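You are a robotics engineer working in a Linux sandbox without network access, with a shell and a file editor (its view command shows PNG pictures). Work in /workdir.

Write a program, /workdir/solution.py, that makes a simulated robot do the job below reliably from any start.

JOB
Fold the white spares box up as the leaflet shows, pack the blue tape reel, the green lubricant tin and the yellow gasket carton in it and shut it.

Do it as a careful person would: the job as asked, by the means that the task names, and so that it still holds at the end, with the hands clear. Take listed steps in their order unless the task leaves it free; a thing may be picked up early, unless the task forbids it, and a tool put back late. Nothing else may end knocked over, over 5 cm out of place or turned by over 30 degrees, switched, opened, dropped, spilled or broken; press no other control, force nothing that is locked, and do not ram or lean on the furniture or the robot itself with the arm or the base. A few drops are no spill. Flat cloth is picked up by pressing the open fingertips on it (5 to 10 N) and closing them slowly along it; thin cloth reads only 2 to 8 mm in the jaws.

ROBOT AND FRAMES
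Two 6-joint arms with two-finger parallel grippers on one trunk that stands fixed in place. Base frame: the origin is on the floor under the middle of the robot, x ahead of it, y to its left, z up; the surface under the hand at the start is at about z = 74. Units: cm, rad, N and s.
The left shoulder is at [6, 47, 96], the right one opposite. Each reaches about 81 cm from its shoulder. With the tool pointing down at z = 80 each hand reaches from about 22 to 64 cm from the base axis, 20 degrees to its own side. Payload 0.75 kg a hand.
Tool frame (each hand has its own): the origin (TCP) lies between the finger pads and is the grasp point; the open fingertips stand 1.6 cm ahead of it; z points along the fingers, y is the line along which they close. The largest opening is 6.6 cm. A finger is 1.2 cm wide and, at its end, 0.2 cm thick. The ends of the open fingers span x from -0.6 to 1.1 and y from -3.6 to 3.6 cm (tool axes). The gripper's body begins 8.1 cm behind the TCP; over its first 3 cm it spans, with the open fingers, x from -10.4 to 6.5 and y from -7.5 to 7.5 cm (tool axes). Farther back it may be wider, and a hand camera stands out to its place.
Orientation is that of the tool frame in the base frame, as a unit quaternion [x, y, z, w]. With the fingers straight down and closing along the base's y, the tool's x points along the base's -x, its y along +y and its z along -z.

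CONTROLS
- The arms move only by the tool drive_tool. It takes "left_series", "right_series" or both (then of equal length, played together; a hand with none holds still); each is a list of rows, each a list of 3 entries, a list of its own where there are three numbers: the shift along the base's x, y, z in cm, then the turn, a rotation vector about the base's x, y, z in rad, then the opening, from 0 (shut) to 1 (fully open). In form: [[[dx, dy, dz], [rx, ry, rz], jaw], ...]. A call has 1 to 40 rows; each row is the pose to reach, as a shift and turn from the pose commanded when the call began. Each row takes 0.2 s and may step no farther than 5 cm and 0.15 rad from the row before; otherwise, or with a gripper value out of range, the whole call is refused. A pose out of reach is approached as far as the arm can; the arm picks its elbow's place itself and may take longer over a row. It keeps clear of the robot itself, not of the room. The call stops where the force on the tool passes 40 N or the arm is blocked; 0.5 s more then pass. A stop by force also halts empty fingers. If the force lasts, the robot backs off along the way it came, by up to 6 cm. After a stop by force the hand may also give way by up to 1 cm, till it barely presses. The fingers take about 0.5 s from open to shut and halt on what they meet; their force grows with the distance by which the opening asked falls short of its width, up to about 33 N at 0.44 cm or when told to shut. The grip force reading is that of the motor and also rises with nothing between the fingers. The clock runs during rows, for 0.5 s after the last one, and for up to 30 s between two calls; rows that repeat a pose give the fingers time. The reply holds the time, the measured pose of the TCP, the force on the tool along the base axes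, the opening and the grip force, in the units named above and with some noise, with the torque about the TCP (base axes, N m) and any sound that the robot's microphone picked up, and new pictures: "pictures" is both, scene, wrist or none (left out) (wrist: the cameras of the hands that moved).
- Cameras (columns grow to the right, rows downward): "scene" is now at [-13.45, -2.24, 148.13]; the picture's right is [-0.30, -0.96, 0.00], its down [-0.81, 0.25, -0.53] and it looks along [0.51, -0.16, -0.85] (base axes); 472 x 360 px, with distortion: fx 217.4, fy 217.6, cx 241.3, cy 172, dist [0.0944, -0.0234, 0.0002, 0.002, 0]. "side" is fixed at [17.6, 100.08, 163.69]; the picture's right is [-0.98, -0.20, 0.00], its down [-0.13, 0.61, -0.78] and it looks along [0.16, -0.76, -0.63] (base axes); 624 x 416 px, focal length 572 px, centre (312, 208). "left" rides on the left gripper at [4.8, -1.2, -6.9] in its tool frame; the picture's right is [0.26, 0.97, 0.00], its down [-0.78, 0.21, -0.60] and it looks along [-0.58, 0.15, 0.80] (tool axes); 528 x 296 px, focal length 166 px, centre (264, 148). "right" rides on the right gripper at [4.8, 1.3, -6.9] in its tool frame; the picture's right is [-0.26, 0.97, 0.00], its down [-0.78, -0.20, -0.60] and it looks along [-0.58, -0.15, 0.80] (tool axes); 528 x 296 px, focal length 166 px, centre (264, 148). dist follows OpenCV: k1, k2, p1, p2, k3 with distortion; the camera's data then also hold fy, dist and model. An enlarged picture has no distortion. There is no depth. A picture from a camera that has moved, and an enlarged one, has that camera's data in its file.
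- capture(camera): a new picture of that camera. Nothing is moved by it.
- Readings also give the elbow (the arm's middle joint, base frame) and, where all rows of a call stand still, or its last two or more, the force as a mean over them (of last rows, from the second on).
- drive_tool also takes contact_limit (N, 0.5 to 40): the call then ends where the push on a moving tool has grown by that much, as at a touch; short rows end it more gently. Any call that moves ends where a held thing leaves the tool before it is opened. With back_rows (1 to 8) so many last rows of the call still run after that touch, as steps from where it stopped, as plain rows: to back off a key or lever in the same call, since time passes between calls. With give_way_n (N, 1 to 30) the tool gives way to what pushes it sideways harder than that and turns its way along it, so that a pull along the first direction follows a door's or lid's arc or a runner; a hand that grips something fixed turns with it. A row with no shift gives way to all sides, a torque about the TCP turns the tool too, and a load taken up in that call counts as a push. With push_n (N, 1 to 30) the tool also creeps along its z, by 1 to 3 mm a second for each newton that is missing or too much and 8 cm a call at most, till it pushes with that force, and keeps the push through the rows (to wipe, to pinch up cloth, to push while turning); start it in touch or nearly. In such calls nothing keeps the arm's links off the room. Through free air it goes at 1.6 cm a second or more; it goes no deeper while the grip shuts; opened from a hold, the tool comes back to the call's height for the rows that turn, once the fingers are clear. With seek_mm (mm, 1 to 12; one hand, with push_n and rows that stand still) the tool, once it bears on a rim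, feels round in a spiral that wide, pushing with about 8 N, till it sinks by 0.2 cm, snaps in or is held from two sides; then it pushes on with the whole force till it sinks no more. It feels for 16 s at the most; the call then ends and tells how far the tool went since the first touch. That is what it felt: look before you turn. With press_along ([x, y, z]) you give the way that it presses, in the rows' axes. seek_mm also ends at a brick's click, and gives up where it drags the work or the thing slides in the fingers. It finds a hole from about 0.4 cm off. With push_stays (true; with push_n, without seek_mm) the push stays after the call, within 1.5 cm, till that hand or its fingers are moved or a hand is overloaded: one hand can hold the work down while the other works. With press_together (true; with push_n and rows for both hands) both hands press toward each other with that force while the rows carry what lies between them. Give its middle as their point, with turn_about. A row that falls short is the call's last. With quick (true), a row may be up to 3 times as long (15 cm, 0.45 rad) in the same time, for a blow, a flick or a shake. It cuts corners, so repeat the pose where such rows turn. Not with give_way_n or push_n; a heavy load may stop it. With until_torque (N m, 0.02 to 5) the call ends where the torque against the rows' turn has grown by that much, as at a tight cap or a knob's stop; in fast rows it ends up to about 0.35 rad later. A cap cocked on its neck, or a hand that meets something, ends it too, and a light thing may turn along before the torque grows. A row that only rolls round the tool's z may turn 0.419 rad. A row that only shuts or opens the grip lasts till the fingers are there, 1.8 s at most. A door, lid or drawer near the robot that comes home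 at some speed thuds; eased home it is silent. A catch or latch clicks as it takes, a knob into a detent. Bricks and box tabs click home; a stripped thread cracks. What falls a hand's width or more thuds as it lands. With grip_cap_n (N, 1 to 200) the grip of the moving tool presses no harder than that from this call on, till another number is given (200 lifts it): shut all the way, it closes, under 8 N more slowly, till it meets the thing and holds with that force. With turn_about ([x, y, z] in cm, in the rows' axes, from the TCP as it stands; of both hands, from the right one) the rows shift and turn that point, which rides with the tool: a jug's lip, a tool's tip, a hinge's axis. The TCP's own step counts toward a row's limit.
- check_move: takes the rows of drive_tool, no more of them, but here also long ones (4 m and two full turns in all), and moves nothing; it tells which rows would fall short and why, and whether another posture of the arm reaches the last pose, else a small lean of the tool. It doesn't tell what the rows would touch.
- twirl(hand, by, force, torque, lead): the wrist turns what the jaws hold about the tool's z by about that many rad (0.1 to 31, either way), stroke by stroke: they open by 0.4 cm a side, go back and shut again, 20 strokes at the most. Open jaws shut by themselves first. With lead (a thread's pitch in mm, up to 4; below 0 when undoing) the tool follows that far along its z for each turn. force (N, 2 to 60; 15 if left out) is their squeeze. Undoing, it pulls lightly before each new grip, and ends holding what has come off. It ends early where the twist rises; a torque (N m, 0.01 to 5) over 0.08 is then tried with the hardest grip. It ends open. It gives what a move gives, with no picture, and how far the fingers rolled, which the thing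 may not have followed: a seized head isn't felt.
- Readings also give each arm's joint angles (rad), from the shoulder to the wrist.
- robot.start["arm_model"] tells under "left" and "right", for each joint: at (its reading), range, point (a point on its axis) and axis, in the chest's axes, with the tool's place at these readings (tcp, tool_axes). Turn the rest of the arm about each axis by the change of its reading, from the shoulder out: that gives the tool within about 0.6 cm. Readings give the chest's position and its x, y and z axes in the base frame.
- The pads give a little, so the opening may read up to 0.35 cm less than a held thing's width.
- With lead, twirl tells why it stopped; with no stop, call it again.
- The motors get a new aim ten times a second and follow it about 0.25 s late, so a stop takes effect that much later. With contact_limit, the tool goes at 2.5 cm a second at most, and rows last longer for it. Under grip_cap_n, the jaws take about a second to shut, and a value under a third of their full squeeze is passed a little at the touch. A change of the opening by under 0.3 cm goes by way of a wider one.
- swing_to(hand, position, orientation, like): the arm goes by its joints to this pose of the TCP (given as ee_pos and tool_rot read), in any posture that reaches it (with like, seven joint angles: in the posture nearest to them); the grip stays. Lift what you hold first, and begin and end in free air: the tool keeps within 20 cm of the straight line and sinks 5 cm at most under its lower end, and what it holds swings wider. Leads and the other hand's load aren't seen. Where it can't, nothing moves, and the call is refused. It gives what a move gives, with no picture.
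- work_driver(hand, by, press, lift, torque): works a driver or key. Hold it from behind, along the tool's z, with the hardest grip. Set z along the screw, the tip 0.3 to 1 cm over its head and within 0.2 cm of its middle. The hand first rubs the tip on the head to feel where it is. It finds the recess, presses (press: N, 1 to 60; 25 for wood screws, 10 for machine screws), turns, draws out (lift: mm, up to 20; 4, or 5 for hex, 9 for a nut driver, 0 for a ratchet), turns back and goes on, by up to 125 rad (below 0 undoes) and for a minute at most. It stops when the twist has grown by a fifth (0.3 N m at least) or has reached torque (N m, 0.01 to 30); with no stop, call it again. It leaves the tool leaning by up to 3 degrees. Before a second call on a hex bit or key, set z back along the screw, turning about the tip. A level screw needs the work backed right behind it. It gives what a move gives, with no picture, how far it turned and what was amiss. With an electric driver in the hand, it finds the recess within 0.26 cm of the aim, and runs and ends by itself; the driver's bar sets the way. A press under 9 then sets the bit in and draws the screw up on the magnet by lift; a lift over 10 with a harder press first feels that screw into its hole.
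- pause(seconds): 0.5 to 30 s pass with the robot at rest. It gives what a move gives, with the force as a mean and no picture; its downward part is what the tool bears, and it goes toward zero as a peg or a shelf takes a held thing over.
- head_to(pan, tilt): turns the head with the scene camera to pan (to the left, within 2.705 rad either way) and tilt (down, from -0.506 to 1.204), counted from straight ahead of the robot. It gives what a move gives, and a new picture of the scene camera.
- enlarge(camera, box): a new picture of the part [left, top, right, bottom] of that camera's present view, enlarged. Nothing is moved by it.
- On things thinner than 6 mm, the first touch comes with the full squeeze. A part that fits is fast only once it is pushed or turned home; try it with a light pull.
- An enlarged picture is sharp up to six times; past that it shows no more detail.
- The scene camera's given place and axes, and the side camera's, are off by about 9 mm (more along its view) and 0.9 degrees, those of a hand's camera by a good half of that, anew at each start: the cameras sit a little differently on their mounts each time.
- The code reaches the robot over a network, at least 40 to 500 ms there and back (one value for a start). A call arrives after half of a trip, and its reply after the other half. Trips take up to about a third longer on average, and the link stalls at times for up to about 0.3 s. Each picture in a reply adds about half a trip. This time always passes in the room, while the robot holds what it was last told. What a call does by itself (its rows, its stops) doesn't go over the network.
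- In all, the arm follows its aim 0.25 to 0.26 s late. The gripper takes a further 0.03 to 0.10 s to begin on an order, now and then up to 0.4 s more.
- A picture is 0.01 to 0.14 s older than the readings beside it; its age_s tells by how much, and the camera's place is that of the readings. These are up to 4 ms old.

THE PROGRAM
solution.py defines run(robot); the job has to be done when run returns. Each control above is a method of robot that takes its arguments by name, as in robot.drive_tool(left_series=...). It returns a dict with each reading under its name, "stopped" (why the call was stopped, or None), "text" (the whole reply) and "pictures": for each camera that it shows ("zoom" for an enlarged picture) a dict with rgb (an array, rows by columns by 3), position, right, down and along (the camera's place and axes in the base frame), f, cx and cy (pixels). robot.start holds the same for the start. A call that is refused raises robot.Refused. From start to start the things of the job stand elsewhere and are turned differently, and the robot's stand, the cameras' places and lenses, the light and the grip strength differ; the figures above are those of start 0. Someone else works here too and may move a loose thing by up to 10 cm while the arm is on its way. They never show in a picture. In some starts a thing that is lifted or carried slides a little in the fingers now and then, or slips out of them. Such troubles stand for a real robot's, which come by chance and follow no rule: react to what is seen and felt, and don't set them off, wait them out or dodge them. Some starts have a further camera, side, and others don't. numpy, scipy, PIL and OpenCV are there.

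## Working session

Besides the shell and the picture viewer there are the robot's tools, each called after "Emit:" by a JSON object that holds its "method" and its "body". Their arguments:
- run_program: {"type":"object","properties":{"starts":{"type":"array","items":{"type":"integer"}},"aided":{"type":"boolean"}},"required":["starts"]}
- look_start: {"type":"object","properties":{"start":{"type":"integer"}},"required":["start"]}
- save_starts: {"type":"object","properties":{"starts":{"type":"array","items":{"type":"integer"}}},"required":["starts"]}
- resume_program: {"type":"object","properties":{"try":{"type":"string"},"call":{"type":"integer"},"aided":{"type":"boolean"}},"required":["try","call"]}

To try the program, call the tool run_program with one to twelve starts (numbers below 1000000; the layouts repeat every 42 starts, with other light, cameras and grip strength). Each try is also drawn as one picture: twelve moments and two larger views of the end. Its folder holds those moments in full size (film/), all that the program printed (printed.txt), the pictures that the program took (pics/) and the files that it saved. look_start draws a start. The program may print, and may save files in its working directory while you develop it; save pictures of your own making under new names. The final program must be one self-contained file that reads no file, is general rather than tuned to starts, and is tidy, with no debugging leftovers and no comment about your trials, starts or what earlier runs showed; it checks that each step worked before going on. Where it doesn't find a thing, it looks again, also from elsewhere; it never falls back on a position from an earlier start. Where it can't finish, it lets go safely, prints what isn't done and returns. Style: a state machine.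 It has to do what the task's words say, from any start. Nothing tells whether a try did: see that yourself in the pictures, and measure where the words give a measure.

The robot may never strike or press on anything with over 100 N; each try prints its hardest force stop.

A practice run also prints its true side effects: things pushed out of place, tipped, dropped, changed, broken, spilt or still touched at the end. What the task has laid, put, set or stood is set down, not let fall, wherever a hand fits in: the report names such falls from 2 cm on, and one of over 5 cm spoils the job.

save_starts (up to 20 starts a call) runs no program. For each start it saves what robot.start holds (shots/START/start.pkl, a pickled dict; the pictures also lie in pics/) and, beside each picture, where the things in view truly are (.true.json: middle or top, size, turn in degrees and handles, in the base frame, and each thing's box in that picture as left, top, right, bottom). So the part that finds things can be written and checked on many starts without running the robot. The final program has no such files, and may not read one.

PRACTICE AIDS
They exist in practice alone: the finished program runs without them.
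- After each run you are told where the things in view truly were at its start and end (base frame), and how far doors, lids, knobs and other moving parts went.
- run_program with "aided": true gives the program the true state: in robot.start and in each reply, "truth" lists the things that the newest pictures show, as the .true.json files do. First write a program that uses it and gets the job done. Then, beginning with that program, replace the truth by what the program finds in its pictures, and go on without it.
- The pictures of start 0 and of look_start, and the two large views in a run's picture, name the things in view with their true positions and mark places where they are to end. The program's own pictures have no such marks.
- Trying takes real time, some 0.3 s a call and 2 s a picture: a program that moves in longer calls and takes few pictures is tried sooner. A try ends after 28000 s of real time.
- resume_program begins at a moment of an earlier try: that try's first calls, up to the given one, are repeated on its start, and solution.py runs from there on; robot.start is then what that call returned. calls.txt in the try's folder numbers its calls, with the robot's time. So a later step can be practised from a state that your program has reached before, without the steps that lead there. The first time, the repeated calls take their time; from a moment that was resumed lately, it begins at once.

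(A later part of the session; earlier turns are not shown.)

```bash
cd /workdir; cat src/find.py src/track.py src/calib.py
```

```text
# ---------------------------------------------------------------- finding things on the table
MAP_X, MAP_Y, MAP_STEP = (5.0, 80.0), (-45.0, 65.0), 0.25
STAND_EDGE, STAND_TOP = 19.5, 85.5


def map_points(height):
    x, y = np.meshgrid(np.arange(*MAP_X, MAP_STEP), np.arange(*MAP_Y, MAP_STEP), indexing='ij')
    return np.dstack([x, y, np.full_like(x, height)])


def map_cells(points):
    return (np.asarray(points)[..., :2] - [MAP_X[0], MAP_Y[0]]) / MAP_STEP


def disc(diameter):
    return cv2.getStructuringElement(cv2.MORPH_ELLIPSE, (int(diameter / MAP_STEP) | 1,) * 2)


def morph(mask, how, diameter):
    return cv2.morphologyEx(mask.astype(np.uint8), how, disc(diameter)) > 0


def distances(mask):
    return cv2.distanceTransform((~mask).astype(np.uint8), cv2.DIST_L2, 5) * MAP_STEP


def find_blank(view):
    """The flat blank, as the turn and place at which its outline best parts white from table brown."""
    px = view.project(map_points(TABLE + CARD))
    light, brown = view.sample(view.light, px), view.sample(view.brown, px)
    seen = view.inside(px)
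    white_level = np.percentile(light[seen], 95)
    white = (light > white_level - 0.45) & seen
    table = (brown > np.median(brown[white]) + 0.25) & ~white & seen
    half = int(30 / MAP_STEP)
    white, table = (np.pad(m.astype(np.float32), half) for m in (white, table))
    best = (-np.inf,)
    for yaw in np.radians(np.arange(-180, 180, 4)):
        shape = np.zeros((2 * half + 1,) * 2, np.uint8)
        for _, _, _, outline in PANELS.values():
            corners = np.array(outline) @ turn([0, 0, yaw])[:2, :2].T / MAP_STEP + half
            cv2.fillPoly(shape, [np.round(corners[:, ::-1]).astype(np.int32)], 1)
        ring = (cv2.dilate(shape, np.ones((13, 13), np.uint8)) - shape).astype(np.float32)
        shape = shape.astype(np.float32)
        score = (cv2.matchTemplate(white, 0.3 * shape - ring, cv2.TM_CCORR)
                 + cv2.matchTemplate(table, ring - 1.5 * shape, cv2.TM_CCORR))
        i, j = np.unravel_index(np.argmax(score), score.shape)
        if score[i, j] > best[0]:
            best = (score[i, j], MAP_X[0] + i * MAP_STEP, MAP_Y[0] + j * MAP_STEP, yaw)
    return Box([best[1], best[2], TABLE], best[3]), best[0] * MAP_STEP ** 2


class Thing:
    """One of the things to pack: a flat block with rounded corners, told by its colour. Its place is under its middle."""

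    def __init__(self, name, size, rounding, colour, slot):
        self.name, self.size, self.rounding, self.colour, self.slot = name, np.array(size), rounding, colour, np.array(slot)
        self.round, self.radius = rounding > 1, np.mean(size[:2]) / 2 + (rounding < 1)
        self.place, self.yaw, self.inside = None, 0.0, False

    def solid(self, place, yaw):
        """Points round its lower and upper rim."""
        a = np.linspace(0, 2 * np.pi, 32, endpoint=False) + 0.1
        out = np.c_[np.cos(a), np.sin(a)]
        rim = np.sign(out) * (self.size[:2] / 2 - self.rounding) + self.rounding * out
        return np.vstack([np.c_[rim, np.full(len(a), h)] for h in (0, self.size[2])]) @ turn(UP * yaw).T + place

    def gap(self, points):
        """How far each point is from it."""
        p = (points - self.place) @ turn(UP * self.yaw)
        beside = np.linalg.norm(np.maximum(np.abs(p[..., :2]) - self.size[:2] / 2 + self.rounding, 0), axis=-1) - self.rounding
        return np.maximum(beside, p[..., 2] - self.size[2])

    def guesses(self, view, mask, near, within):
        """The places and turns at which its top best covers the pixels of its colour."""
        points = map_points(TABLE + 0.8 * self.size[2])
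        px = view.project(points)
        top = morph((view.sample(mask, px) > 0) & view.inside(px), cv2.MORPH_CLOSE, 1.0).astype(np.float32)
        cells = MAP_STEP * np.dstack([*np.mgrid[-22:23, -22:23], np.full((45, 45), -99)])
        probe, scores = copy(self), []
        yaws = [0.0] if self.round else np.radians(np.arange(0, 180, 15))
        for probe.place, probe.yaw in product([np.zeros(3)], yaws):
            gap = probe.gap(cells)
            kernel = (gap < 0) - 1.0 * ((gap > 0.7) & (gap < 1.7))
            scores.append(cv2.filter2D(top, -1, kernel / np.sum(gap < 0)))
        score = np.max(scores, 0) * (np.linalg.norm(points[..., :2] - near[:2], axis=2) < within)
        for _ in range(4):
            cell = np.unravel_index(np.argmax(score), score.shape)
            if score[cell] < 0.3:
                return
            yield points[cell] * [1, 1, 0], yaws[np.argmax([s[cell] for s in scores])]
            score[np.linalg.norm(points - points[cell], axis=2) < 3] = 0

    def match(self, view, mask, place, yaw):
        """Moves its outline onto that of the coloured patch there: (misfit in cm, place, turn)."""
        window = np.zeros(mask.shape, np.uint8)
        grown = place + (self.solid(place, yaw) - place) * [1.3, 1.3, 1]
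        cv2.fillConvexPoly(window, cv2.convexHull(np.round(view.project(grown)).astype(np.int32)), 1)
        patch = np.argwhere(mask & window)[:, ::-1]
        if len(patch) < 20:
            return np.inf, place, yaw
        a = np.linspace(0, 2 * np.pi, 36, endpoint=False)
        ways = np.array([np.cos(a), np.sin(a)])
        scale = np.linalg.norm(place - view.eye) / view.f[0]

        def reach(x):
            return scale * (view.project(self.solid(np.r_[x[:2], place[2]], x[2])) @ ways).max(0)

        seen, x = scale * ((patch @ ways).max(0) + 0.5), np.r_[place[:2], yaw]
        for _ in range(10):
            miss = seen - reach(x)
            J = np.array([reach(x + 0.02 * e) - reach(x - 0.02 * e) for e in np.eye(3)]).T / 0.04
            weight = 1 / (1 + (miss / 0.15) ** 2)
            x += np.linalg.solve(J.T @ (J * weight[:, None]) + 0.3 * np.eye(3), J.T @ (weight * miss))
        return np.mean(np.minimum(np.abs(miss), 0.8)), np.r_[x[:2], place[2]], x[2]

    def find(self, view, box, near, within):
        """Looks for it within so many cm of a place; tells whether it was found."""
        mask = cv2.morphologyEx(self.colour(*view.hues()).astype(np.uint8), cv2.MORPH_OPEN, np.ones((2, 2), np.uint8), anchor=(0, 0))
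        found = [self.match(view, mask, place + (box.origin[2] + CARD * box.holds(place)) * UP, yaw)
                 for place, yaw in self.guesses(view, mask, near, within)]
        misfit, place, yaw = min(found, key=lambda f: f[0], default=(np.inf, None, 0))
        self.misfits = [round(float(f[0]), 2) for f in found]  #dev
        if misfit < 0.3:
            self.place, self.yaw, self.inside = place, yaw, box.holds(place)
        return misfit < 0.3


def things():
    return [Thing('blue tape reel', (5.0, 5.0, 1.6), 2.5, lambda red, yellow: yellow < -0.2, (-5.0, -0.9)),
            Thing('green lubricant tin', (4.4, 4.4, 1.7), 2.2, lambda red, yellow: (red < -0.15) & (yellow > 0.05), (-1.0, 2.8)),
            Thing('yellow gasket carton', (6.2, 4.2, 1.8), 0.05, lambda red, yellow: (yellow > 0.52) & (red < 0.3), (4.4, -1.2))]


class Clutter:
    """What else stands on the table. Small things count as low; large ones, such as the leaflet, as tall."""
    LOW = 3.4

    def __init__(self, view, box, things):
        points = map_points(TABLE)
        px = view.project(points)
        light, red, yellow = (view.sample(image, px) for image in (view.light, *view.hues()))
        hidden = STAND_EDGE + (STAND_EDGE - view.eye[0]) * (STAND_TOP - TABLE) / (view.eye[2] - STAND_TOP)
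        self.seen = view.inside(px) & (points[..., 0] > hidden)
        own = np.zeros(light.shape, np.uint8)
        for solid in [box.world(np.c_[p[3], np.zeros(len(p[3]))]) for p in PANELS.values()] + [t.solid(t.place, t.yaw) for t in things]:
            cv2.fillConvexPoly(own, cv2.convexHull(np.round(map_cells(view.on_table(solid))[:, ::-1]).astype(np.int32)), 1)
        known = self.seen & ~morph(own, cv2.MORPH_DILATE, 2.2)
        wood = (red > 0.09) & (yellow > 0.03) & (yellow < 0.5)
        near = known & (points[..., 0] < 58)
        grey_bench = (wood & near).sum(0) < 0.3 * near.sum(0)
        self.wood_edge = MAP_Y[0] + MAP_STEP * np.argmax(np.cumsum(np.where(grey_bench, 1, -1) * near.any(0)))
        light, red, yellow = (image - np.where(grey_bench, *(np.median(image[near & side]) if np.any(near & side) else 0 for side in (grey_bench, wood)))
                              for image in (light, red, yellow))
        rough = cv2.morphologyEx(light, cv2.MORPH_GRADIENT, disc(0.75))
        free = np.where(grey_bench, (np.hypot(red, yellow) < 0.075) & (light < 0.35) & (rough < 0.13), wood & (rough < 0.24)) & (light > -0.8)
        seam = morph(np.tile(grey_bench, (len(light), 1)), cv2.MORPH_GRADIENT, 3)
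        taken = morph(known & ~seam & ~morph(free | ~known, cv2.MORPH_OPEN, 2.25), cv2.MORPH_OPEN, 1.75)
        self.tall = distances(morph(taken, cv2.MORPH_OPEN, 9))
        first = int(map_cells([hidden, 0])[0]) + 1
        taken[:first] = taken[first:first + int(6 / MAP_STEP)].any(0)
        self.low = distances(taken)

    def gap(self, points):
        """How far each point is from the clutter."""
        i, j = np.moveaxis(np.clip(np.round(map_cells(points)), 0, np.array(self.low.shape) - 1).astype(int), -1, 0)
        height = points[..., 2] - TABLE
        return np.minimum(np.maximum(self.low[i, j], height - self.LOW), np.maximum(self.tall[i, j], 0.15 * height))


# ---------------------------------------------------------------- following the box
RANGES = {'side': (-2, 106), 'earB': (-56, 118), 'earF': (-56, 118), 'fron': (-2, 94), 'top': (-2, 102), 'inne': (-2, 108),
          'back': (-2, 94), 'lid': (-10, 100), 'wing': (-2, 116), 'flap': (-2, 98)}
EDGE_ODDS = np.array([[0.3, 4.0], [0.45, 3.0], [0.75, 1.6]])      # by kind of edge: if none is seen, and more for a clear one
SLIDING = (3, 3, 1e-3, 1e-5, 1e-5, 0.1)


class Sight:
    """What one picture says about the box: its edges, and a map of the table that tells card (+) from wood (-)."""

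    def __init__(self, view, clutter):
        self.view, view.wood_edge = view, clutter.wood_edge
        self.near_clutter = clutter.low < 0.5
        self.chart()

    def chart(self):
        view, points = self.view, map_points(TABLE)
        px = view.project(points)
        light, brown, hidden = (view.sample(image, px) for image in (view.light - view.white, view.brown - view.tint, view.hidden))
        grey = np.clip((0.3 - brown) / 0.1, -1, 1)
        card = np.where(points[..., 1] > view.wood_edge + 1, grey, np.minimum(grey, np.clip((light + 0.3) / 0.1, -0.1, 1)))
        ahead = (points - view.eye) @ view.R[:, 2] > 2
        self.card = (card * (view.inside(px) & ahead & (hidden < 0.5) & ~self.near_clutter)).astype(np.float32)

    def shape(self, box):
        """The cells of the map that the box hides."""
        mask = np.zeros(self.card.shape, np.uint8)
        for name, (R, t) in panel_frames(box.angles).items():
            corners = np.c_[PANELS[name][3], np.full(len(PANELS[name][3]), CARD / 2)] @ R.T + t
            cells = map_cells(self.view.on_table(box.world(corners)))[:, ::-1]
            cv2.fillPoly(mask, [np.round(16 * cells).astype(np.int32)], 1, shift=4)
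        return mask

    def place(self, box, turns, within):
        """The box slid by up to so many cm and turned by one of the turns so that it covers most card, and that area."""
        best, far = (-np.inf, None), int(within / MAP_STEP)
        card = np.pad(self.card, far)
        for by in turns:
            there = box.at(*box.spot + [0, 0, by, 0])
            mask = self.shape(there)
            j, i, width, height = cv2.boundingRect(mask)
            area = cv2.matchTemplate(card[i:i + height + 2 * far, j:j + width + 2 * far], mask[i:i + height, j:j + width].astype(np.float32), cv2.TM_CCORR)
            cell = np.unravel_index(np.argmax(area), area.shape)
            there.origin[:2] += (np.array(cell) - far) * MAP_STEP
            best = max(best, (area[cell] * MAP_STEP ** 2, there), key=lambda b: b[0])
        return best

    def support(self, box, panels=ALL_PANELS, spread=1.0):
        """The log of the odds that the picture shows the box like this."""
        _, _, px, normal, kind = visible_edges(box, self.view, panels)
        score, offset = edge_scores(self.view, px, normal, kind, int(2 * spread) + 2)
        clear = (score * np.exp(-0.5 * (offset / spread) ** 2)).max(1)
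        return np.log(EDGE_ODDS[kind, 0] + EDGE_ODDS[kind, 1] * clear).sum() + 1.5 * MAP_STEP ** 2 * self.card[self.shape(box) > 0].sum()


def track(box, sights, outcomes, loose, wide=False):
    """The box as the sights show it, the head's first, and the share of its edges found.

    The outcomes are the sets of angles that are expected; the loose creases may have given a little."""
    scene, unsure = sights[0], [h for h in HINGES if any(h in outcome for outcome in outcomes)]
    guesses = [box.copy().bend(outcome) for outcome in outcomes] + [box]
    if box.angles['back'] > 20:
        guesses.append(box.at(*box.spot[:3], 0 if box.angles['tilt'] else box.angles['back']))
    turns, within = (np.arange(-180, 180, 5), 24) if wide else (np.arange(-16, 17, 4), 11)
    _, found = max((scene.place(guess, turns, within) for guess in guesses), key=lambda b: b[0])
    steady = np.all([found.moved_by(h) == 0 for h in unsure] + [ALL_PANELS], 0)
    giving = {h: 3.0 for h in loose if h not in unsure}
    fit(found, [scene.view], SLIDING, giving, reach=1.2, rounds=9, panels=steady)
    used = [scene]
    for sight in sights[1:]:
        share, count, _ = fit(found.copy(), [sight.view], reach=2.0, rounds=11, panels=steady)
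        if share > 0.5 and count > 30:
            sight.chart()
            used.append(sight)

    def odds(trial, panels=ALL_PANELS, spread=1.0):
        surprise = sum(min(3.0, *(((trial.angles[h] - guess.angles[h]) / 8) ** 2 / 2 for guess in guesses)) for h in unsure)
        return sum(sight.support(trial, panels, spread) for sight in used) - surprise

    def scanned(trial):
        for hinge in unsure * min(2, len(unsure)):
            trials = [trial] + [trial.copy().bend({hinge: a}) for a in np.arange(*RANGES[hinge[:4]], 4.0)]
            trial = max(trials, key=lambda t: odds(t, trial.moved_by(hinge) != 0, 1.4))
        return trial

    starts = sorted((found.copy().bend({h: guess.angles[h] for h in unsure}) for guess in guesses), key=lambda t: -odds(t, spread=2.5))
    trials = [scanned(start) for start in starts[:1 + (len(unsure) > 1)]]
    shares = [fit(trial, [sight.view for sight in used], SLIDING, {**giving, **dict.fromkeys(unsure, 5.0)}, 0.5, 9)[0] for trial in trials]
    return max(zip(trials, shares), key=lambda pair: odds(pair[0]))


# ---------------------------------------------------------------- clearance
# The hand's body as blocks (low and high corner), from the middle of the fingertips in tool axes.
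BLOCKS = np.array([[[-2, -7.6, -12.5], [2, 7.6, -9.3]], [[2, -3, -16], [5, 3, -8.8]], [[5, -3, -16], [7.5, 3, -10]],
                   [[-10.4, -3, -16], [-2, 3, -11.5]], [[-12, -3, -17], [-10.4, 3, -13]], [[-3.5, -3.5, -24], [3.5, 3.5, -12.5]]])


def block_points(blocks, spacing=2.5):
    grids = [np.meshgrid(*[np.linspace(a, b, int((b - a) / spacing) + 2) for a, b in zip(*block)]) for block in blocks]
    return np.vstack([np.reshape(grid, (3, -1)).T for grid in grids])


BODY = block_points(BLOCKS)


@cache
def finger_blocks(width):
    return np.array([[[-0.5 - 0.17 * d, min(inner, outer), -d], [0.5 + 0.17 * d, max(inner, outer), 3.1 - d]]
                     for d in (3.1, 6.2, 9.3) for side in (-1, 1)
                     for inner, outer in [(side * width / 2, side * (width / 2 + 0.2 + min(0.33 * d, 2.4)))]])


def block_gap(points, pose, blocks=BLOCKS):
    """The least distance of the points from the blocks of a hand in this pose."""
    p = (points - pose[0]) @ pose[1]
    x, y, z = (np.maximum(blocks[:, :1, i] - p[:, i], p[:, i] - blocks[:, 1:, i]) for i in range(3))
    deepest = np.maximum(np.maximum(x, y), z).min()
    return deepest if deepest < 0 else np.sqrt((np.maximum(x, 0) ** 2 + np.maximum(y, 0) ** 2 + np.maximum(z, 0) ** 2).min())


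@cache
def hand_shape(width):
    return np.vstack([BODY, block_points(finger_blocks(width), 9)]), np.vstack([BLOCKS, finger_blocks(width)])


HAND = hand_shape(OPENING)[0]


def hand_gap(pose, width, other_pose, other_width):
    return min(block_gap(a[0] + hand_shape(wa)[0] @ a[1].T, b, hand_shape(wb)[1])
               for a, wa, b, wb in ((pose, width, other_pose, other_width), (other_pose, other_width, pose, width)))


def clearance(tip, R):
    """How far the hand's body stays from low things on the table and from the robot's own stand."""
    p = np.vstack([tip + BODY @ R.T, tip - R[:, 2] * np.array([[0], [4], [7]])])
    stand = np.maximum(p[:, 0] - STAND_EDGE, p[:, 2] - STAND_TOP)
    return min(p[:len(BODY), 2].min() - TABLE - 2.0, stand.min())


# ---------------------------------------------------------------- calibration
def camera_on_fingers(arm, pic):
    """How far the hand camera sits from its given place, told by the open fingertips' outline, and how well that fits."""
    view = View(pic)
    tip, R = arm.forward(arm.q - arm.offsets)[:2]
    points, normals = [], []
    for side in (-1, 1):
        corners = np.array([(0.92, 0.9, -2), (0.5, 0.15, 0), (0.5, 0, 0), (-0.5, 0, 0), (-1.1, 0.14, -2)])
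        corners = tip + ((corners + [0, OPENING / 2, 0]) * [1, side, 1]) @ R.T
        px = view.project(corners)
        for i in (0, 2, 3):
            normal = unit((px[i + 1] - px[i])[::-1] * [1, -1])
            normal *= np.sign(normal @ (px[i] - px.mean(0)))
            for s in np.linspace(0.1, 0.9, 7):
                points.append(corners[i] + s * (corners[i + 1] - corners[i]))
                normals.append(normal)
    points, normals = np.array(points), np.array(normals)
    best = np.zeros(3)
    for span, step, gap in ((2.1, 0.15, 6), (0.3, 0.05, 3), (0.08, 0.016, 1.2)):
        grid = best + np.stack(np.meshgrid(*[np.arange(-span, span + 1e-6, step)] * 3), -1).reshape(-1, 3)
        px = view.project(points - (grid @ R.T)[:, None])
        rise = view.sample(view.light, px + gap * normals) - view.sample(view.light, px - gap * normals)
        score = np.tanh(rise / 0.8).mean(1)
        best = grid[np.argmax(score)]
    return best, np.mean(rise[np.argmax(score)] > 0.2)


class Calibration:
    """Joint offsets and camera mounts of both arms, from pictures of the blank while it lies still."""
    OFFSETS = np.array([0.03, 0.012, 0.012, 0.07, 0.02, 0.07])
    MOUNT = np.array([0.6, 0.6, 0.6, 0.005, 0.005, 0.005])
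    SCENE = np.array([1.0, 1.0, 1.0, 0.016, 0.016, 0.016])
    NOISE = np.diag([0.08] * 3 + [0.003] * 3) ** 2

    def __init__(self, rig, box, scene_pic):
        self.rig, self.box = rig, box
        self.shots = [(None, scene_pic, None)]
        self.scene = np.zeros(6)
        self.fingers = {}

    def add(self, arm, pic):
        self.shots.append((arm, pic, arm.q - arm.offsets))

    def scene_view(self, pic, slack=(0.05, 0.0005)):
        view = View(pic, slack)
        view.R, view.eye = turn(self.scene[3:]) @ view.R, view.eye + self.scene[:3]
        view.pivot = view.eye.copy()
        return view

    def measure(self, shot, wide):
        """What one picture says about the unknowns: (J, information, its vector, share of edges found)."""
        arm, pic, q = shot
        J = np.zeros((6, 34))
        if arm is None:
            view = self.scene_view(pic, (2.0, 0.03) if wide else (0.5, 0.01))
            J[:, 28:] = np.eye(6)
        else:
            view = arm.view(pic, q + arm.offsets, (2.0, 0.08) if wide else (0.5, 0.02))
            c = 4 + 12 * HANDS.index(arm.hand)
            J[:, c:c + 6] = arm.jacobian(q + arm.offsets)
            J[:, c + 6:c + 12] = np.kron(np.eye(2), arm.forward(q + arm.offsets)[1])
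        J[:3, :3] = -np.eye(3)
        J[:, 3] = -np.r_[np.cross([0, 0, 1], view.pivot - self.box.origin), 0, 0, 1]
        share, count, cov = fit(self.box.copy(), [view], reach=2.5 if wide else 0.6, rounds=18 if wide else 11)
        H = np.linalg.inv(cov[6:, 6:])
        seen = H - np.diag(1 / np.repeat(view.slack, 3) ** 2)
        soften = np.linalg.inv(np.eye(6) + seen @ self.NOISE)
        return J, soften @ seen, soften @ H @ view.twist, share if count > 25 else 0

    def refine(self, wide=()):
        arms = [self.rig.arms[h] for h in HANDS]
        found = [self.measure(shot, i in wide) for i, shot in enumerate(self.shots)]
        now = np.concatenate([[0, 0, self.box.origin[2] - TABLE, 0]]
                             + [np.r_[a.offsets, a.mount] for a in arms] + [self.scene])
        sigma = np.concatenate([[10, 10, 0.2, 1]] + [np.r_[self.OFFSETS, self.MOUNT]] * 2 + [self.SCENE])
        for hand, mount in self.fingers.items():
            c = 10 + 12 * HANDS.index(hand)
            now[c:c + 3] -= mount
            sigma[c:c + 3] = 0.05
        good = [f for f in found if f[3] > 0.6]
        trust = np.ones(len(good))
        for _ in range(6):
            H = np.diag(1 / sigma ** 2) + sum(k * J.T @ W @ J for k, (J, W, _, _) in zip(trust, good))
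            d = np.linalg.solve(H, -now / sigma ** 2 + sum(k * J.T @ g for k, (J, _, g, _) in zip(trust, good)))
            misfit = [(g - W @ J @ d) @ np.linalg.pinv(W, 1e-9) @ (g - W @ J @ d) for J, W, g, _ in good]
            trust = 1 / (1 + np.array(misfit) / 25)
        self.box.origin += d[:3]
        self.box.R = turn([0, 0, d[3]]) @ self.box.R
        for i, arm in enumerate(arms):
            change = d[4 + 12 * i:10 + 12 * i]
            arm.offsets, arm.goal, arm.q = arm.offsets + change, arm.goal + change, arm.q + change
            arm.tip, arm.R = arm.forward(arm.q)[:2]
            arm.mount = arm.mount + d[10 + 12 * i:16 + 12 * i]
        self.scene = self.scene + d[28:]
        return [round(float(f[3]), 2) for f in found], np.round(misfit, 0)

    def postures(self, arm, count):
        """Postures above the blank that see much of its outline and differ well from each other."""
        rng = np.random.default_rng(1)
        outline = self.box.world(np.c_[SAMPLES[:, 1:3], np.zeros(len(SAMPLES))])
        options = []
        for _ in range(1500):
            tip = np.r_[rng.uniform([30, -12], [50, 40]), TABLE + rng.uniform(7, 13)]
            a, b = rng.uniform(0, 2 * np.pi, 2)
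            R = axes(lean(rng.uniform(0, 32), [np.cos(a), np.sin(a)]), [np.cos(b), np.sin(b), 0])
            d = (outline - tip) @ R - [4.8, 0, -8.5]
            depth = d @ [-0.6, 0, 0.8]
            share = np.mean((np.abs(d[:, 1]) < 1.3 * depth) & (np.abs(d @ [-0.8, 0, -0.6] + 0.25 * depth) < 0.5 * depth))
            if share < 0.55 or clearance(tip, R) < 5 or (tip + BODY @ R.T)[:, 0].max() > 58:
                continue
            q = arm.posture(tip, R)
            if q is not None and q[2] > 0.6 and 0.35 < q[4] < 1.8 and abs(q[3]) < 1.0 and -1.2 < q[5] < 2.4:
                J = np.c_[arm.jacobian(q), np.kron(np.eye(2), R)] * np.r_[self.OFFSETS, self.MOUNT]
                options.append((q, share * J.T @ np.linalg.inv(self.NOISE) @ J, share))
            if len(options) >= 60:
                break
        if len(options) < count:
            raise Failed(f'the {arm.hand} hand cannot look at the blank')
        chosen = [max(options, key=lambda o: o[2])]
        while len(chosen) < count:
            H = np.eye(12) + sum(o[1] for o in chosen)
            chosen.append(max(options, key=lambda o: np.linalg.slogdet(H + o[1])[1]))
        return [o[0] for o in chosen]
```

```bash
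cd /workdir; cat src/work.py src/dbg.py
```

```text
# ---------------------------------------------------------------- working at the box
TOO_DEAR = 25.0


def straddle(out, tilt, side, sway=0, swing=0):
    """Tool axes with the finger on this side of the tool toward `out`, and higher than the other by the tilt.

    The hand sways about the line of the tips and swings about the upright (degrees)."""
    t, s, w = np.radians([tilt, sway, swing])
    y = out * np.cos(t) + UP * np.sin(t)
    z = turn(y * s) @ (out * np.sin(t) - UP * np.cos(t))
    return turn(UP * w) @ np.c_[np.cross(side * y, z), side * y, z]


def finger_at(point, R, finger, width=OPENING):
    """The pose in which the fingertip on this side is at the point."""
    return point - finger * width / 2 * R[:, 1], R


def back_off(pose, by):
    return pose[0] - by * pose[1][:, 2], pose[1]


def raised(pose, by):
    return pose[0] + by * UP, pose[1]


def lifted(posture, by):
    """The posture with the hand about so many cm higher, by the shoulder alone."""
    return posture - by * np.array([0, 0.02, 0, 0, 0, 0])


class Bench:
    """The robot together with what it knows of the box. Places are in the box frame unless named otherwise."""

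    def __init__(self, robot):
        self.robot = robot
        self.rig = Rig(robot)
        self.left, self.right = (self.rig.arms[h] for h in HANDS)
        self.box = self.cal = self.clutter = None
        self.things, self.views = things(), {}
        self.outcomes, self.fixed, self.stale = [], {}, False      # what the last step may have done to the creases; those that are fast

    def rest(self, arm):
        """The posture in which an arm is out of the way and its camera looks at the work place from the side."""
        side = 1 if arm is self.left else -1
        return arm.posture(np.array([32, 2 + 36 * side, 105.0]), axes(lean(39, [0.1, -side]), [-0.1, side, 0]))

    def park(self, *arms):
        for arm in arms or (self.left, self.right):
            if np.abs(arm.goal - self.rest(arm)).max() > 0.15:
                self.travel(arm, self.rest(arm), OPENING)

    def capture(self, arm):
        return self.robot.capture(camera=arm.hand)['pictures'][arm.hand]

    def enlarge(self, points, margin=10, camera='scene'):
        px, size = self.views[camera].project(points), np.array(self.views[camera].rgb.shape[1::-1])
        low = np.clip(px.min(0) - margin, 0, size - 30)
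        high = np.clip(px.max(0) + margin, low + 30, size)
        return self.robot.enlarge(camera=camera, box=[int(v) for v in (*low, *high)])['pictures']['zoom']

    def sights(self, points, margin, arms):
        """Close views of these points from the head and from the hands at rest."""
        views = [self.cal.scene_view(self.enlarge(points, margin))]
        for arm in arms:
            if arm.hand not in self.views:
                self.views[arm.hand] = arm.view(self.capture(arm))
            views.append(arm.view(self.enlarge(points, margin, arm.hand), slack=(1.0, 0.03)))
        return [Sight(view, self.clutter) for view in views]

    def look(self):
        """Finds the box's place and creases anew; where it is not as expected, it looks again, more widely."""
        self.park()
        for wide in (False, False, True):
            points = np.vstack([self.box.copy().bend(outcome).outline() for outcome in [{}] + self.outcomes])
            loose = [h for h in HINGES if abs(self.box.angles[h]) > 5 and h not in self.fixed]
            outcomes = self.outcomes + [{h: self.box.angles[h] for h in loose}] * wide
            sights = self.sights(points, 70 if wide else 8, (self.left, self.right) if outcomes else ())
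            box, share = track(self.box, sights, outcomes, loose, wide)
            print('   track', wide, round(share, 2))  #dev
            moved = np.linalg.norm(box.origin - self.box.origin) > 5
            if share > (0.45 if wide else 0.55) and (wide or not moved):
                self.box, self.outcomes, self.stale = box, [], False
                return
            if moved and share > 0.4:
                self.box = box
        raise Failed('the box is not to be made out')

    def calibrate(self):
        rig = self.rig
        self.park()
        self.views = {'scene': View(rig.take(self.robot.head_to(pan=0.25, tilt=0.95))['pictures']['scene'])}
        self.box, score = find_blank(self.views['scene'])
        outline = np.c_[SAMPLES[:, 1:3], np.zeros(len(SAMPLES))]
        self.cal = cal = Calibration(rig, self.box, self.enlarge(self.box.world(outline)))
        cal.refine([0])
        for arm in rig.arms.values():
            mounts = []
            for q in cal.postures(arm, 5):
                rig.follow(arm, [q], step=3.5, hold=1, pictures='wrist')
                cal.add(arm, rig.reply['pictures'][arm.hand])
                if len(mounts) < 2:
                    pic = self.robot.enlarge(camera=arm.hand, box=[164, 60, 364, 172])['pictures']['zoom']
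                    mount, share = camera_on_fingers(arm, pic)
                    if share > 0.85:
                        mounts.append(mount)
                        cal.fingers[arm.hand] = np.mean(mounts, 0)
                cal.refine([len(cal.shots) - 1])
            self.park(arm)
        report = cal.refine()
        print(report)  #dev

    # -- poses in the box frame
    def pose(self, tip, R=None):
        return self.box.world(tip), None if R is None else self.box.R @ R

    def tip(self, arm, finger=0):
        return self.box.local(arm.finger(finger))

    def other(self, arm):
        return self.right if arm is self.left else self.left

    def gap(self, points, but=None):
        """How far points of the base frame are from the clutter and from the things that lie outside the box."""
        if self.clutter is None:
            return np.full(len(points), np.inf)
        others = [thing for thing in self.things if thing is not but and thing.place is not None and not thing.inside]
        return np.min([thing.gap(points) for thing in others + [self.clutter]], 0)

    def card_cost(self, *boxes):
        """What it costs to have the box lie like this, near the clutter or the robot's stand."""
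        points = np.vstack([box.outline() for box in boxes])
        stand = np.maximum(points[:, 0] - STAND_EDGE + 2.0, TABLE + 3.0 - points[:, 2])
        return np.exp((1.2 - min(self.gap(points).min(), stand.min())) / 0.6)

    def hand_cost(self, poses, card, shape=HAND):
        """What it costs to have the hand in these poses, near the table, the stand, the clutter or the card's points."""
        poses = [self.pose(*pose) for pose in poses]
        around = self.gap(np.vstack([tip + shape @ R.T for tip, R in poses])).min()
        return np.exp((1.0 - min(around + 0.3, *(min(clearance(*pose), block_gap(card, pose)) for pose in poses))) / 0.35)

    def arm_cost(self, arm, poses):
        """How badly the arm would do with these poses, and its postures in them."""
        path = [arm.posture(*self.pose(*poses[0]))]
        for pose in poses[1:]:
            path.append(None if path[-1] is None else arm.solve(*self.pose(*pose), path[-1]))
        if path[-1] is None:
            return np.inf, None
        q = np.array(path)
        margins = np.abs(arm.limits - q[..., None]).min(2) / [0.05, 0.06, 0.1, 0.2, 0.1, 0.3]
        costs = (3 * np.exp(-margins).sum(1) + np.exp((0.65 - q[:, 2]) / 0.15) + np.exp((0.3 - np.abs(q[:, 4])) / 0.1)
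                 + (q[:, 3] / 2) ** 2)
        return costs.max() + 0.5 * np.abs(np.diff(q[:, 3])).sum(), q

    def rank(self, options, card, count=1, shape=HAND):
        """The cheapest of the options (cost, arm, poses, choice), each as (cost, arm, poses, choice, postures)."""
        options = sorted(((cost + self.hand_cost(poses, card, shape), *rest, poses, choice) for cost, *rest, poses, choice in options),
                         key=lambda o: o[0])
        best = []
        for cost, arm, poses, choice in options:
            if cost > (best[-1][0] if len(best) == count else TOO_DEAR):
                break
            more, path = self.arm_cost(arm, poses)
            if cost + more < TOO_DEAR:
                best = sorted(best + [(cost + more, arm, poses, choice, path)], key=lambda o: o[0])[:count]
        return best

    def arm_gap(self, arm, q, width, other_q, other_width):
        """How far two arms in these postures stay apart."""
        a, b = arm.forward(q), self.other(arm).forward(other_q)
        forearms = [np.linspace(m[2][2], m[2][4], 9) for m in (a, b)]
        return min(hand_gap(a[:2], width, b[:2], other_width), block_gap(forearms[0], b[:2]) - 4, block_gap(forearms[1], a[:2]) - 4,
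                   np.linalg.norm(forearms[0][:, None] - forearms[1], axis=2).min() - 8)

    def room(self, arm, q, width, card):
        """How far the arm in this posture stays from everything."""
        other, pose = self.other(arm), arm.forward(q)[:2]
        return min(clearance(*pose), block_gap(card, pose, np.vstack([BLOCKS, finger_blocks(width)])), pose[0][2] - TABLE - 2.5,
                   self.gap(pose[0] + HAND @ pose[1].T).min(), self.arm_gap(arm, q, width, other.q, other.width))

    def travel(self, arm, q, width=None):
        """Goes by the joints to a posture in free air, by way of higher ones if need be."""
        width = arm.jaw * OPENING if width is None else width
        card = self.box.outline() if self.box else np.zeros((1, 3))
        wide = max(width, arm.width)

        ways = [[q]] + [[lifted(arm.goal, by), lifted(q, by), q] for by in (5, 10, 18)]
        ways += [[lifted(arm.goal, by), self.rest(arm), lifted(q, by), q] for by in (0, 10)]
        needed = min(1.5, self.room(arm, q, wide, card) - 0.3, self.room(arm, arm.goal, wide, card) - 0.3)
        best = (-np.inf, None)
        for way in ways:
            stops = [arm.goal] + way
            room = min(self.room(arm, p, wide, card) for a, b in zip(stops, stops[1:])
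                       for p in np.linspace(a, b, int(np.abs(b - a).max() / 0.1) + 2))
            best = max(best, (room, way), key=lambda b: b[0])
            if room >= needed:
                break
        if best[0] < 0.8: print('   travel via', len(best[1]), round(best[0], 1), round(needed, 1))  #dev
        stopped = self.rig.follow(arm, best[1], step=3.5, width=width, push=np.zeros(3), hold=1)
        self.rig.anchor(arm)
        if stopped:
            raise Failed(f'the {arm.hand} hand met something on its way')

    def go(self, arm, *poses, **options):
        return self.rig.move(arm, *[self.pose(*pose) for pose in poses], **options)

    def trace(self, arm, poses, widths=None, pushes=None, **options):
        """Goes through poses that lie close together, each with its opening and push."""
        path = [arm.goal]
        for pose in poses:
            path.append(self.rig.line(arm, [self.pose(*pose)], path[-1])[-1])
        return self.rig.follow(arm, path[1:], width=widths, push=None if pushes is None else pushes @ self.box.R.T, **options)

    def together(self, *moves):
        """Takes each (arm, pose, push) a short way at the same time."""
        return self.rig.play({arm: self.rig.rows(arm, self.rig.line(arm, [self.pose(*pose)]), arm.jaw * OPENING, self.box.R @ push, 0.5)
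                              for arm, pose, push in moves})

    def bear(self, arm, force, finger=0, **options):
        return self.rig.bear(arm, self.box.R @ np.array(force, float), finger, **options)

    def leave(self, arm, by=6.0):
        """Draws the hand back along its fingers and up; where the wrist allows no more, the shoulder lifts it."""
        self.rig.anchor(arm)
        path, back = [arm.goal], -arm.R[:, 2]
        with suppress(Failed):
            for place in np.linspace(0.5 * (UP + back), by * (0.6 * UP + 0.7 * back), 5):
                path += self.rig.line(arm, [(arm.tip + place, None)], path[-1])
        short = (arm.tip + by * (0.6 * UP + 0.7 * back) - arm.forward(path[-1])[0])[2]
        self.rig.follow(arm, path[1:] + [lifted(path[-1], short)], step=2, push=np.zeros(3))


import pickle, os, sys, time, builtins, traceback
np.set_printoptions(precision=2,suppress=True,linewidth=200)
RESUME=None; QUIET=True; STOP=None; VISION=False; WRIST=True; SHOW=False
_log=[]
def print(*a,**k):
    if not _log: _log.append(open('log.txt','w'))
    builtins.print(*a,**k,file=_log[0],flush=True)
def save(o,n): pickle.dump(o,open(n+'.pkl','wb'))
def truth(r):
    t=r.get('truth') or []
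    return {x['name']:x for x in (t['things'] if isinstance(t,dict) else t)}
SHORT={'back wall':'back','left back ear':'earBL','right back ear':'earBR','left front ear':'earFL','right front ear':'earFR','left side':'sideL','right side':'sideR','lid':'lid','left lid wing':'wingL','right lid wing':'wingR','front wall':'front','wall top':'top','inner wall':'inner','lid flap':'flap'}
def hinges(T): return {SHORT[n[17:]]:t for n,t in T.items() if 'now' in t and 'spares' in n}
def true_box(T,angles,z):
    t=T['white spares box']; A=dict(angles); H=hinges(T); A.update({k:h['now'] for k,h in H.items()})
    ax=[np.arctan2(x['axis'][1],x['axis'][0])-np.arctan2(*PANELS[k][2][::-1]) for k,x in H.items() if k in('back','front','lid','flap')+(('sideL','sideR') if t['tilt']<10 else ())]
    yaw=np.angle(np.mean(np.exp(1j*np.array(ax)))) if ax else np.radians(t['yaw'])
    A['tilt']=A['back'] if t['tilt']>12 else 0
    b=Box([0,0,z],yaw,A); b.origin[:2]=(t['centre']-b.R@folded(A,'base',0,0))[:2]
    return b
class Dev(Job):
    watch=(); off=None
    def calibrate(s):
        s.cams={k:{a:(b if a!='rgb' else b[...,:0]) for a,b in v.items()} for k,v in s.robot.start['pictures'].items()}; s.shown={}; s.now={}
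        Job.calibrate(s)
        T=s.robot.T
        if T: s.off=(s.box.origin-true_box(T,{},0).origin)*[1,1,0]
        print('box',s.off,s.box.origin,np.degrees(s.box.yaw).round(1),'side' in s.cams)
    def log(s,a,m=''):
        print(m,a.hand[0],*([s.tip(a,-1),s.tip(a,1)] if a.width>0.7 else [s.tip(a)]),'goal',s.box.local(a.forward(a.goal)[0]),'F',(s.box.R.T@a.force).round(0),'w',a.width,'ff',s.rig.reply[a.hand+'_finger_force'])
    def check(s,t):
        x=s.robot.T.get(t.name)
        print('   thing',t.name,t.place,t.misfits,*([] if x is None or t.place is None else ['err',(t.place-x['centre']-s.off)[:2],0 if t.round else round((np.degrees(t.yaw)-x['yaw']+90)%180-90),'local',s.box.local(t.place)]))
    def see(s,at=(0,0,2),rad=16,cam='side'):
        v=View({**s.cams[cam],'rgb':np.zeros(s.cams[cam]['rgb'].shape[:2]+(3,),np.uint8)}) if cam=='side' else s.views['scene']
        P=s.box.world(at); q=v.project(P); w=v.f[0]*rad/((P-v.eye)@v.R[:,2]); H,W=v.rgb.shape[:2]; h=w*H/W
        x=np.clip(q[0],w,W-w); y=np.clip(q[1],h,H-h)
        r=s.robot.enlarge(camera=cam,box=[int(x-w),int(y-h),int(x+w),int(y+h)]); s.tell(truth(r)); return r
    def tell(s,T):
        b=T.get('white spares box'); now={k:h['now'] for k,h in hinges(T).items()}; s.now.update(now)
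        if T: print('   see',s.robot.n,b and (b['centre'],b['yaw'],b['tilt']),' '.join(f'{k} {now[k]:.0f}' for k in HINGES if k in now and (k in s.unsure or abs(now[k]-s.shown.get(k,0))>2.5)))
        s.shown.update({k:v for k,v in now.items() if abs(v-s.shown.get(k,0))>2.5})
    def peek(s,at=(0,0,2),rad=17):
        if not QUIET: s.see(at,rad,'side' if 'side' in s.cams else 'scene')
    @property
    def unsure(s): return [h for h in HINGES if any(h in o for o in s.outcomes)]
    def sights(s,points,margin,arms):
        out=Job.sights(s,points,margin,arms); s.shots.append([{**{k:v for k,v in vars(x.view).items() if k in('R','eye','f','c','slack','pivot')},'png':cv2.imencode('.png',x.view.rgb)[1]} for x in out]); return out
    def look(s):
        before=(s.box.copy(),list(s.outcomes)); s.robot.T={}; s.shots=[]; unsure=s.unsure
        if unsure and s.off is not None:
            for k in unsure:
                if k not in hinges(s.robot.T):
                    P=s.box.world(folded(s.box.angles,k,*np.mean(PANELS[k][3],0))); s.enlarge(P+[[3,3,3],[-3,-3,-3],[3,-3,3],[-3,3,3]],4)
        s.park(); n=s.robot.n; t0=time.process_time(); lost=False
        try: Job.look(s)
        except Failed:
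            if VISION is True: raise
            lost=True
        T=s.robot.T; s.outcomes=before[1]; s.tell(T); s.outcomes=[]; s.stale=False
        tb=true_box(T,{**s.box.angles,**{k:h['now'] for k,h in hinges(T).items()}},s.box.origin[2]) if 'white spares box' in T else None
        if tb: tb.origin+=s.off
        pack=lambda b:b and (b.origin,b.yaw,b.angles)
        save(dict(n=n,before=pack(before[0]),outcomes=before[1],fixed=s.fixed,true=pack(tb),got=pack(s.box),listed=list(hinges(T)),shots=s.shots,T=T),f'look{n:04d}')
        if tb:
            e=s.box.spot-tb.spot; e[2]=(e[2]+180)%360-180; bad={k:round(s.box.angles[k]-tb.angles[k]) for k in hinges(T) if abs(s.box.angles[k]-tb.angles[k])>3}
            gross=lost or np.abs(e/[1.0,1.0,12,12]).max()>1 or max([abs(v) for k,v in bad.items() if k not in('top','inner','flap')],default=0)>16
            print('   VISION','GROSS' if gross else 'err',e.round(1),bad,f'{time.process_time()-t0:.0f}s')
            if (gross and VISION=='rescue') or not VISION: s.box=tb
        else: print('   got',s.box.spot.round(1),{k:round(s.box.angles[k]) for k in unsure})
    def turn(s,state):
        print(f'== {state} call {s.robot.n} t {s.rig.reply["time"]:.0f} real {time.time()-s.robot.t0:.0f} spot',s.box and s.box.spot.round(1))
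        if s.clutter is not None and not os.path.exists('base.pkl'): save((s.clutter,s.zone,s.views['scene']),'base')
        if s.cal: s.cal.shots=[]
        keep=s.robot,s.clutter,getattr(s,'zone',None),s.views,s.rig.reply; s.shots=[]
        s.robot=s.rig.robot=s.clutter=s.zone=s.views=None; s.rig.reply={k:v for k,v in keep[4].items() if k!='pictures'}
        col=[t.colour for t in s.things]
        for t in s.things: t.colour=None
        save((s,state),f'ck{keep[0].n:04d}')
        for t,c in zip(s.things,col): t.colour=c
        s.robot,s.clutter,s.zone,s.views,s.rig.reply=keep; s.rig.robot=s.robot
        if STOP and STOP(s,state): s.finish(state,{}); raise Halt()
    def finish(s,state,turns):
        builtins.print(state,'real',round(time.time()-s.robot.t0),' '.join(f'{k}{v}' for k,v in turns.items()))
class Halt(Exception): pass
class Tap:
    def __init__(s,robot,n=0): s.r=robot; s.n=n; s.start=robot.start; s.Refused=robot.Refused; s.T=truth(robot.start); s.t0=time.time()
    def __getattr__(s,k):
        f=getattr(s.r,k)
        def g(**a):
            s.n+=1; r=f(**a); s.T.update(truth(r))
            for l in r.get('text','').split('\n'):
                if k!='check_move' and any(w in l for w in ('sound','hear','click','thud','short','reach','meet')): print('   SOUND',s.n,l[:200])
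            if r.get('stopped'): print('   STOP',s.n,r['stopped'][:110])
            return r
        return g
def register():
    import types
    m=sys.modules['sol']=types.ModuleType('sol')
    for k,v in list(globals().items()):
        if isinstance(v,type) and v.__module__ in (__name__,'sol'): v.__module__='sol'; setattr(m,k,v)
def begin(robot):
    register()
    if RESUME is None: return Dev(Tap(robot)),'survey'
    def ck(r): return pickle.load(open(f'/workdir/runs/{r[0]}/ck{r[1]:04d}.pkl','rb'))
    R=min(RESUME,key=lambda r:abs(ck(r)[0].rig.reply['time']-robot.start['time'])); n=R[1]; print('resume',R)
    b,state=ck(R); b.clutter,b.zone,scene=pickle.load(open(f'/workdir/runs/{R[0]}/base.pkl','rb')); b.views={'scene':scene}
    for t,f in zip(b.things,things()): t.colour=f.colour
    b.robot=b.rig.robot=Tap(robot,n); b.rig.take(robot.start); b.stale=True
    for a in (b.left,b.right): b.rig.anchor(a)
    for t,f in zip(b.things,things()): t.slot=f.slot
    return b,state if len(R)==2 else R[2]
_run=run
def run(robot):
    try: _run(robot)
    except Halt: pass
    except Exception:
        print(traceback.format_exc()); builtins.print('CRASH',traceback.format_exc()[-300:])
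```

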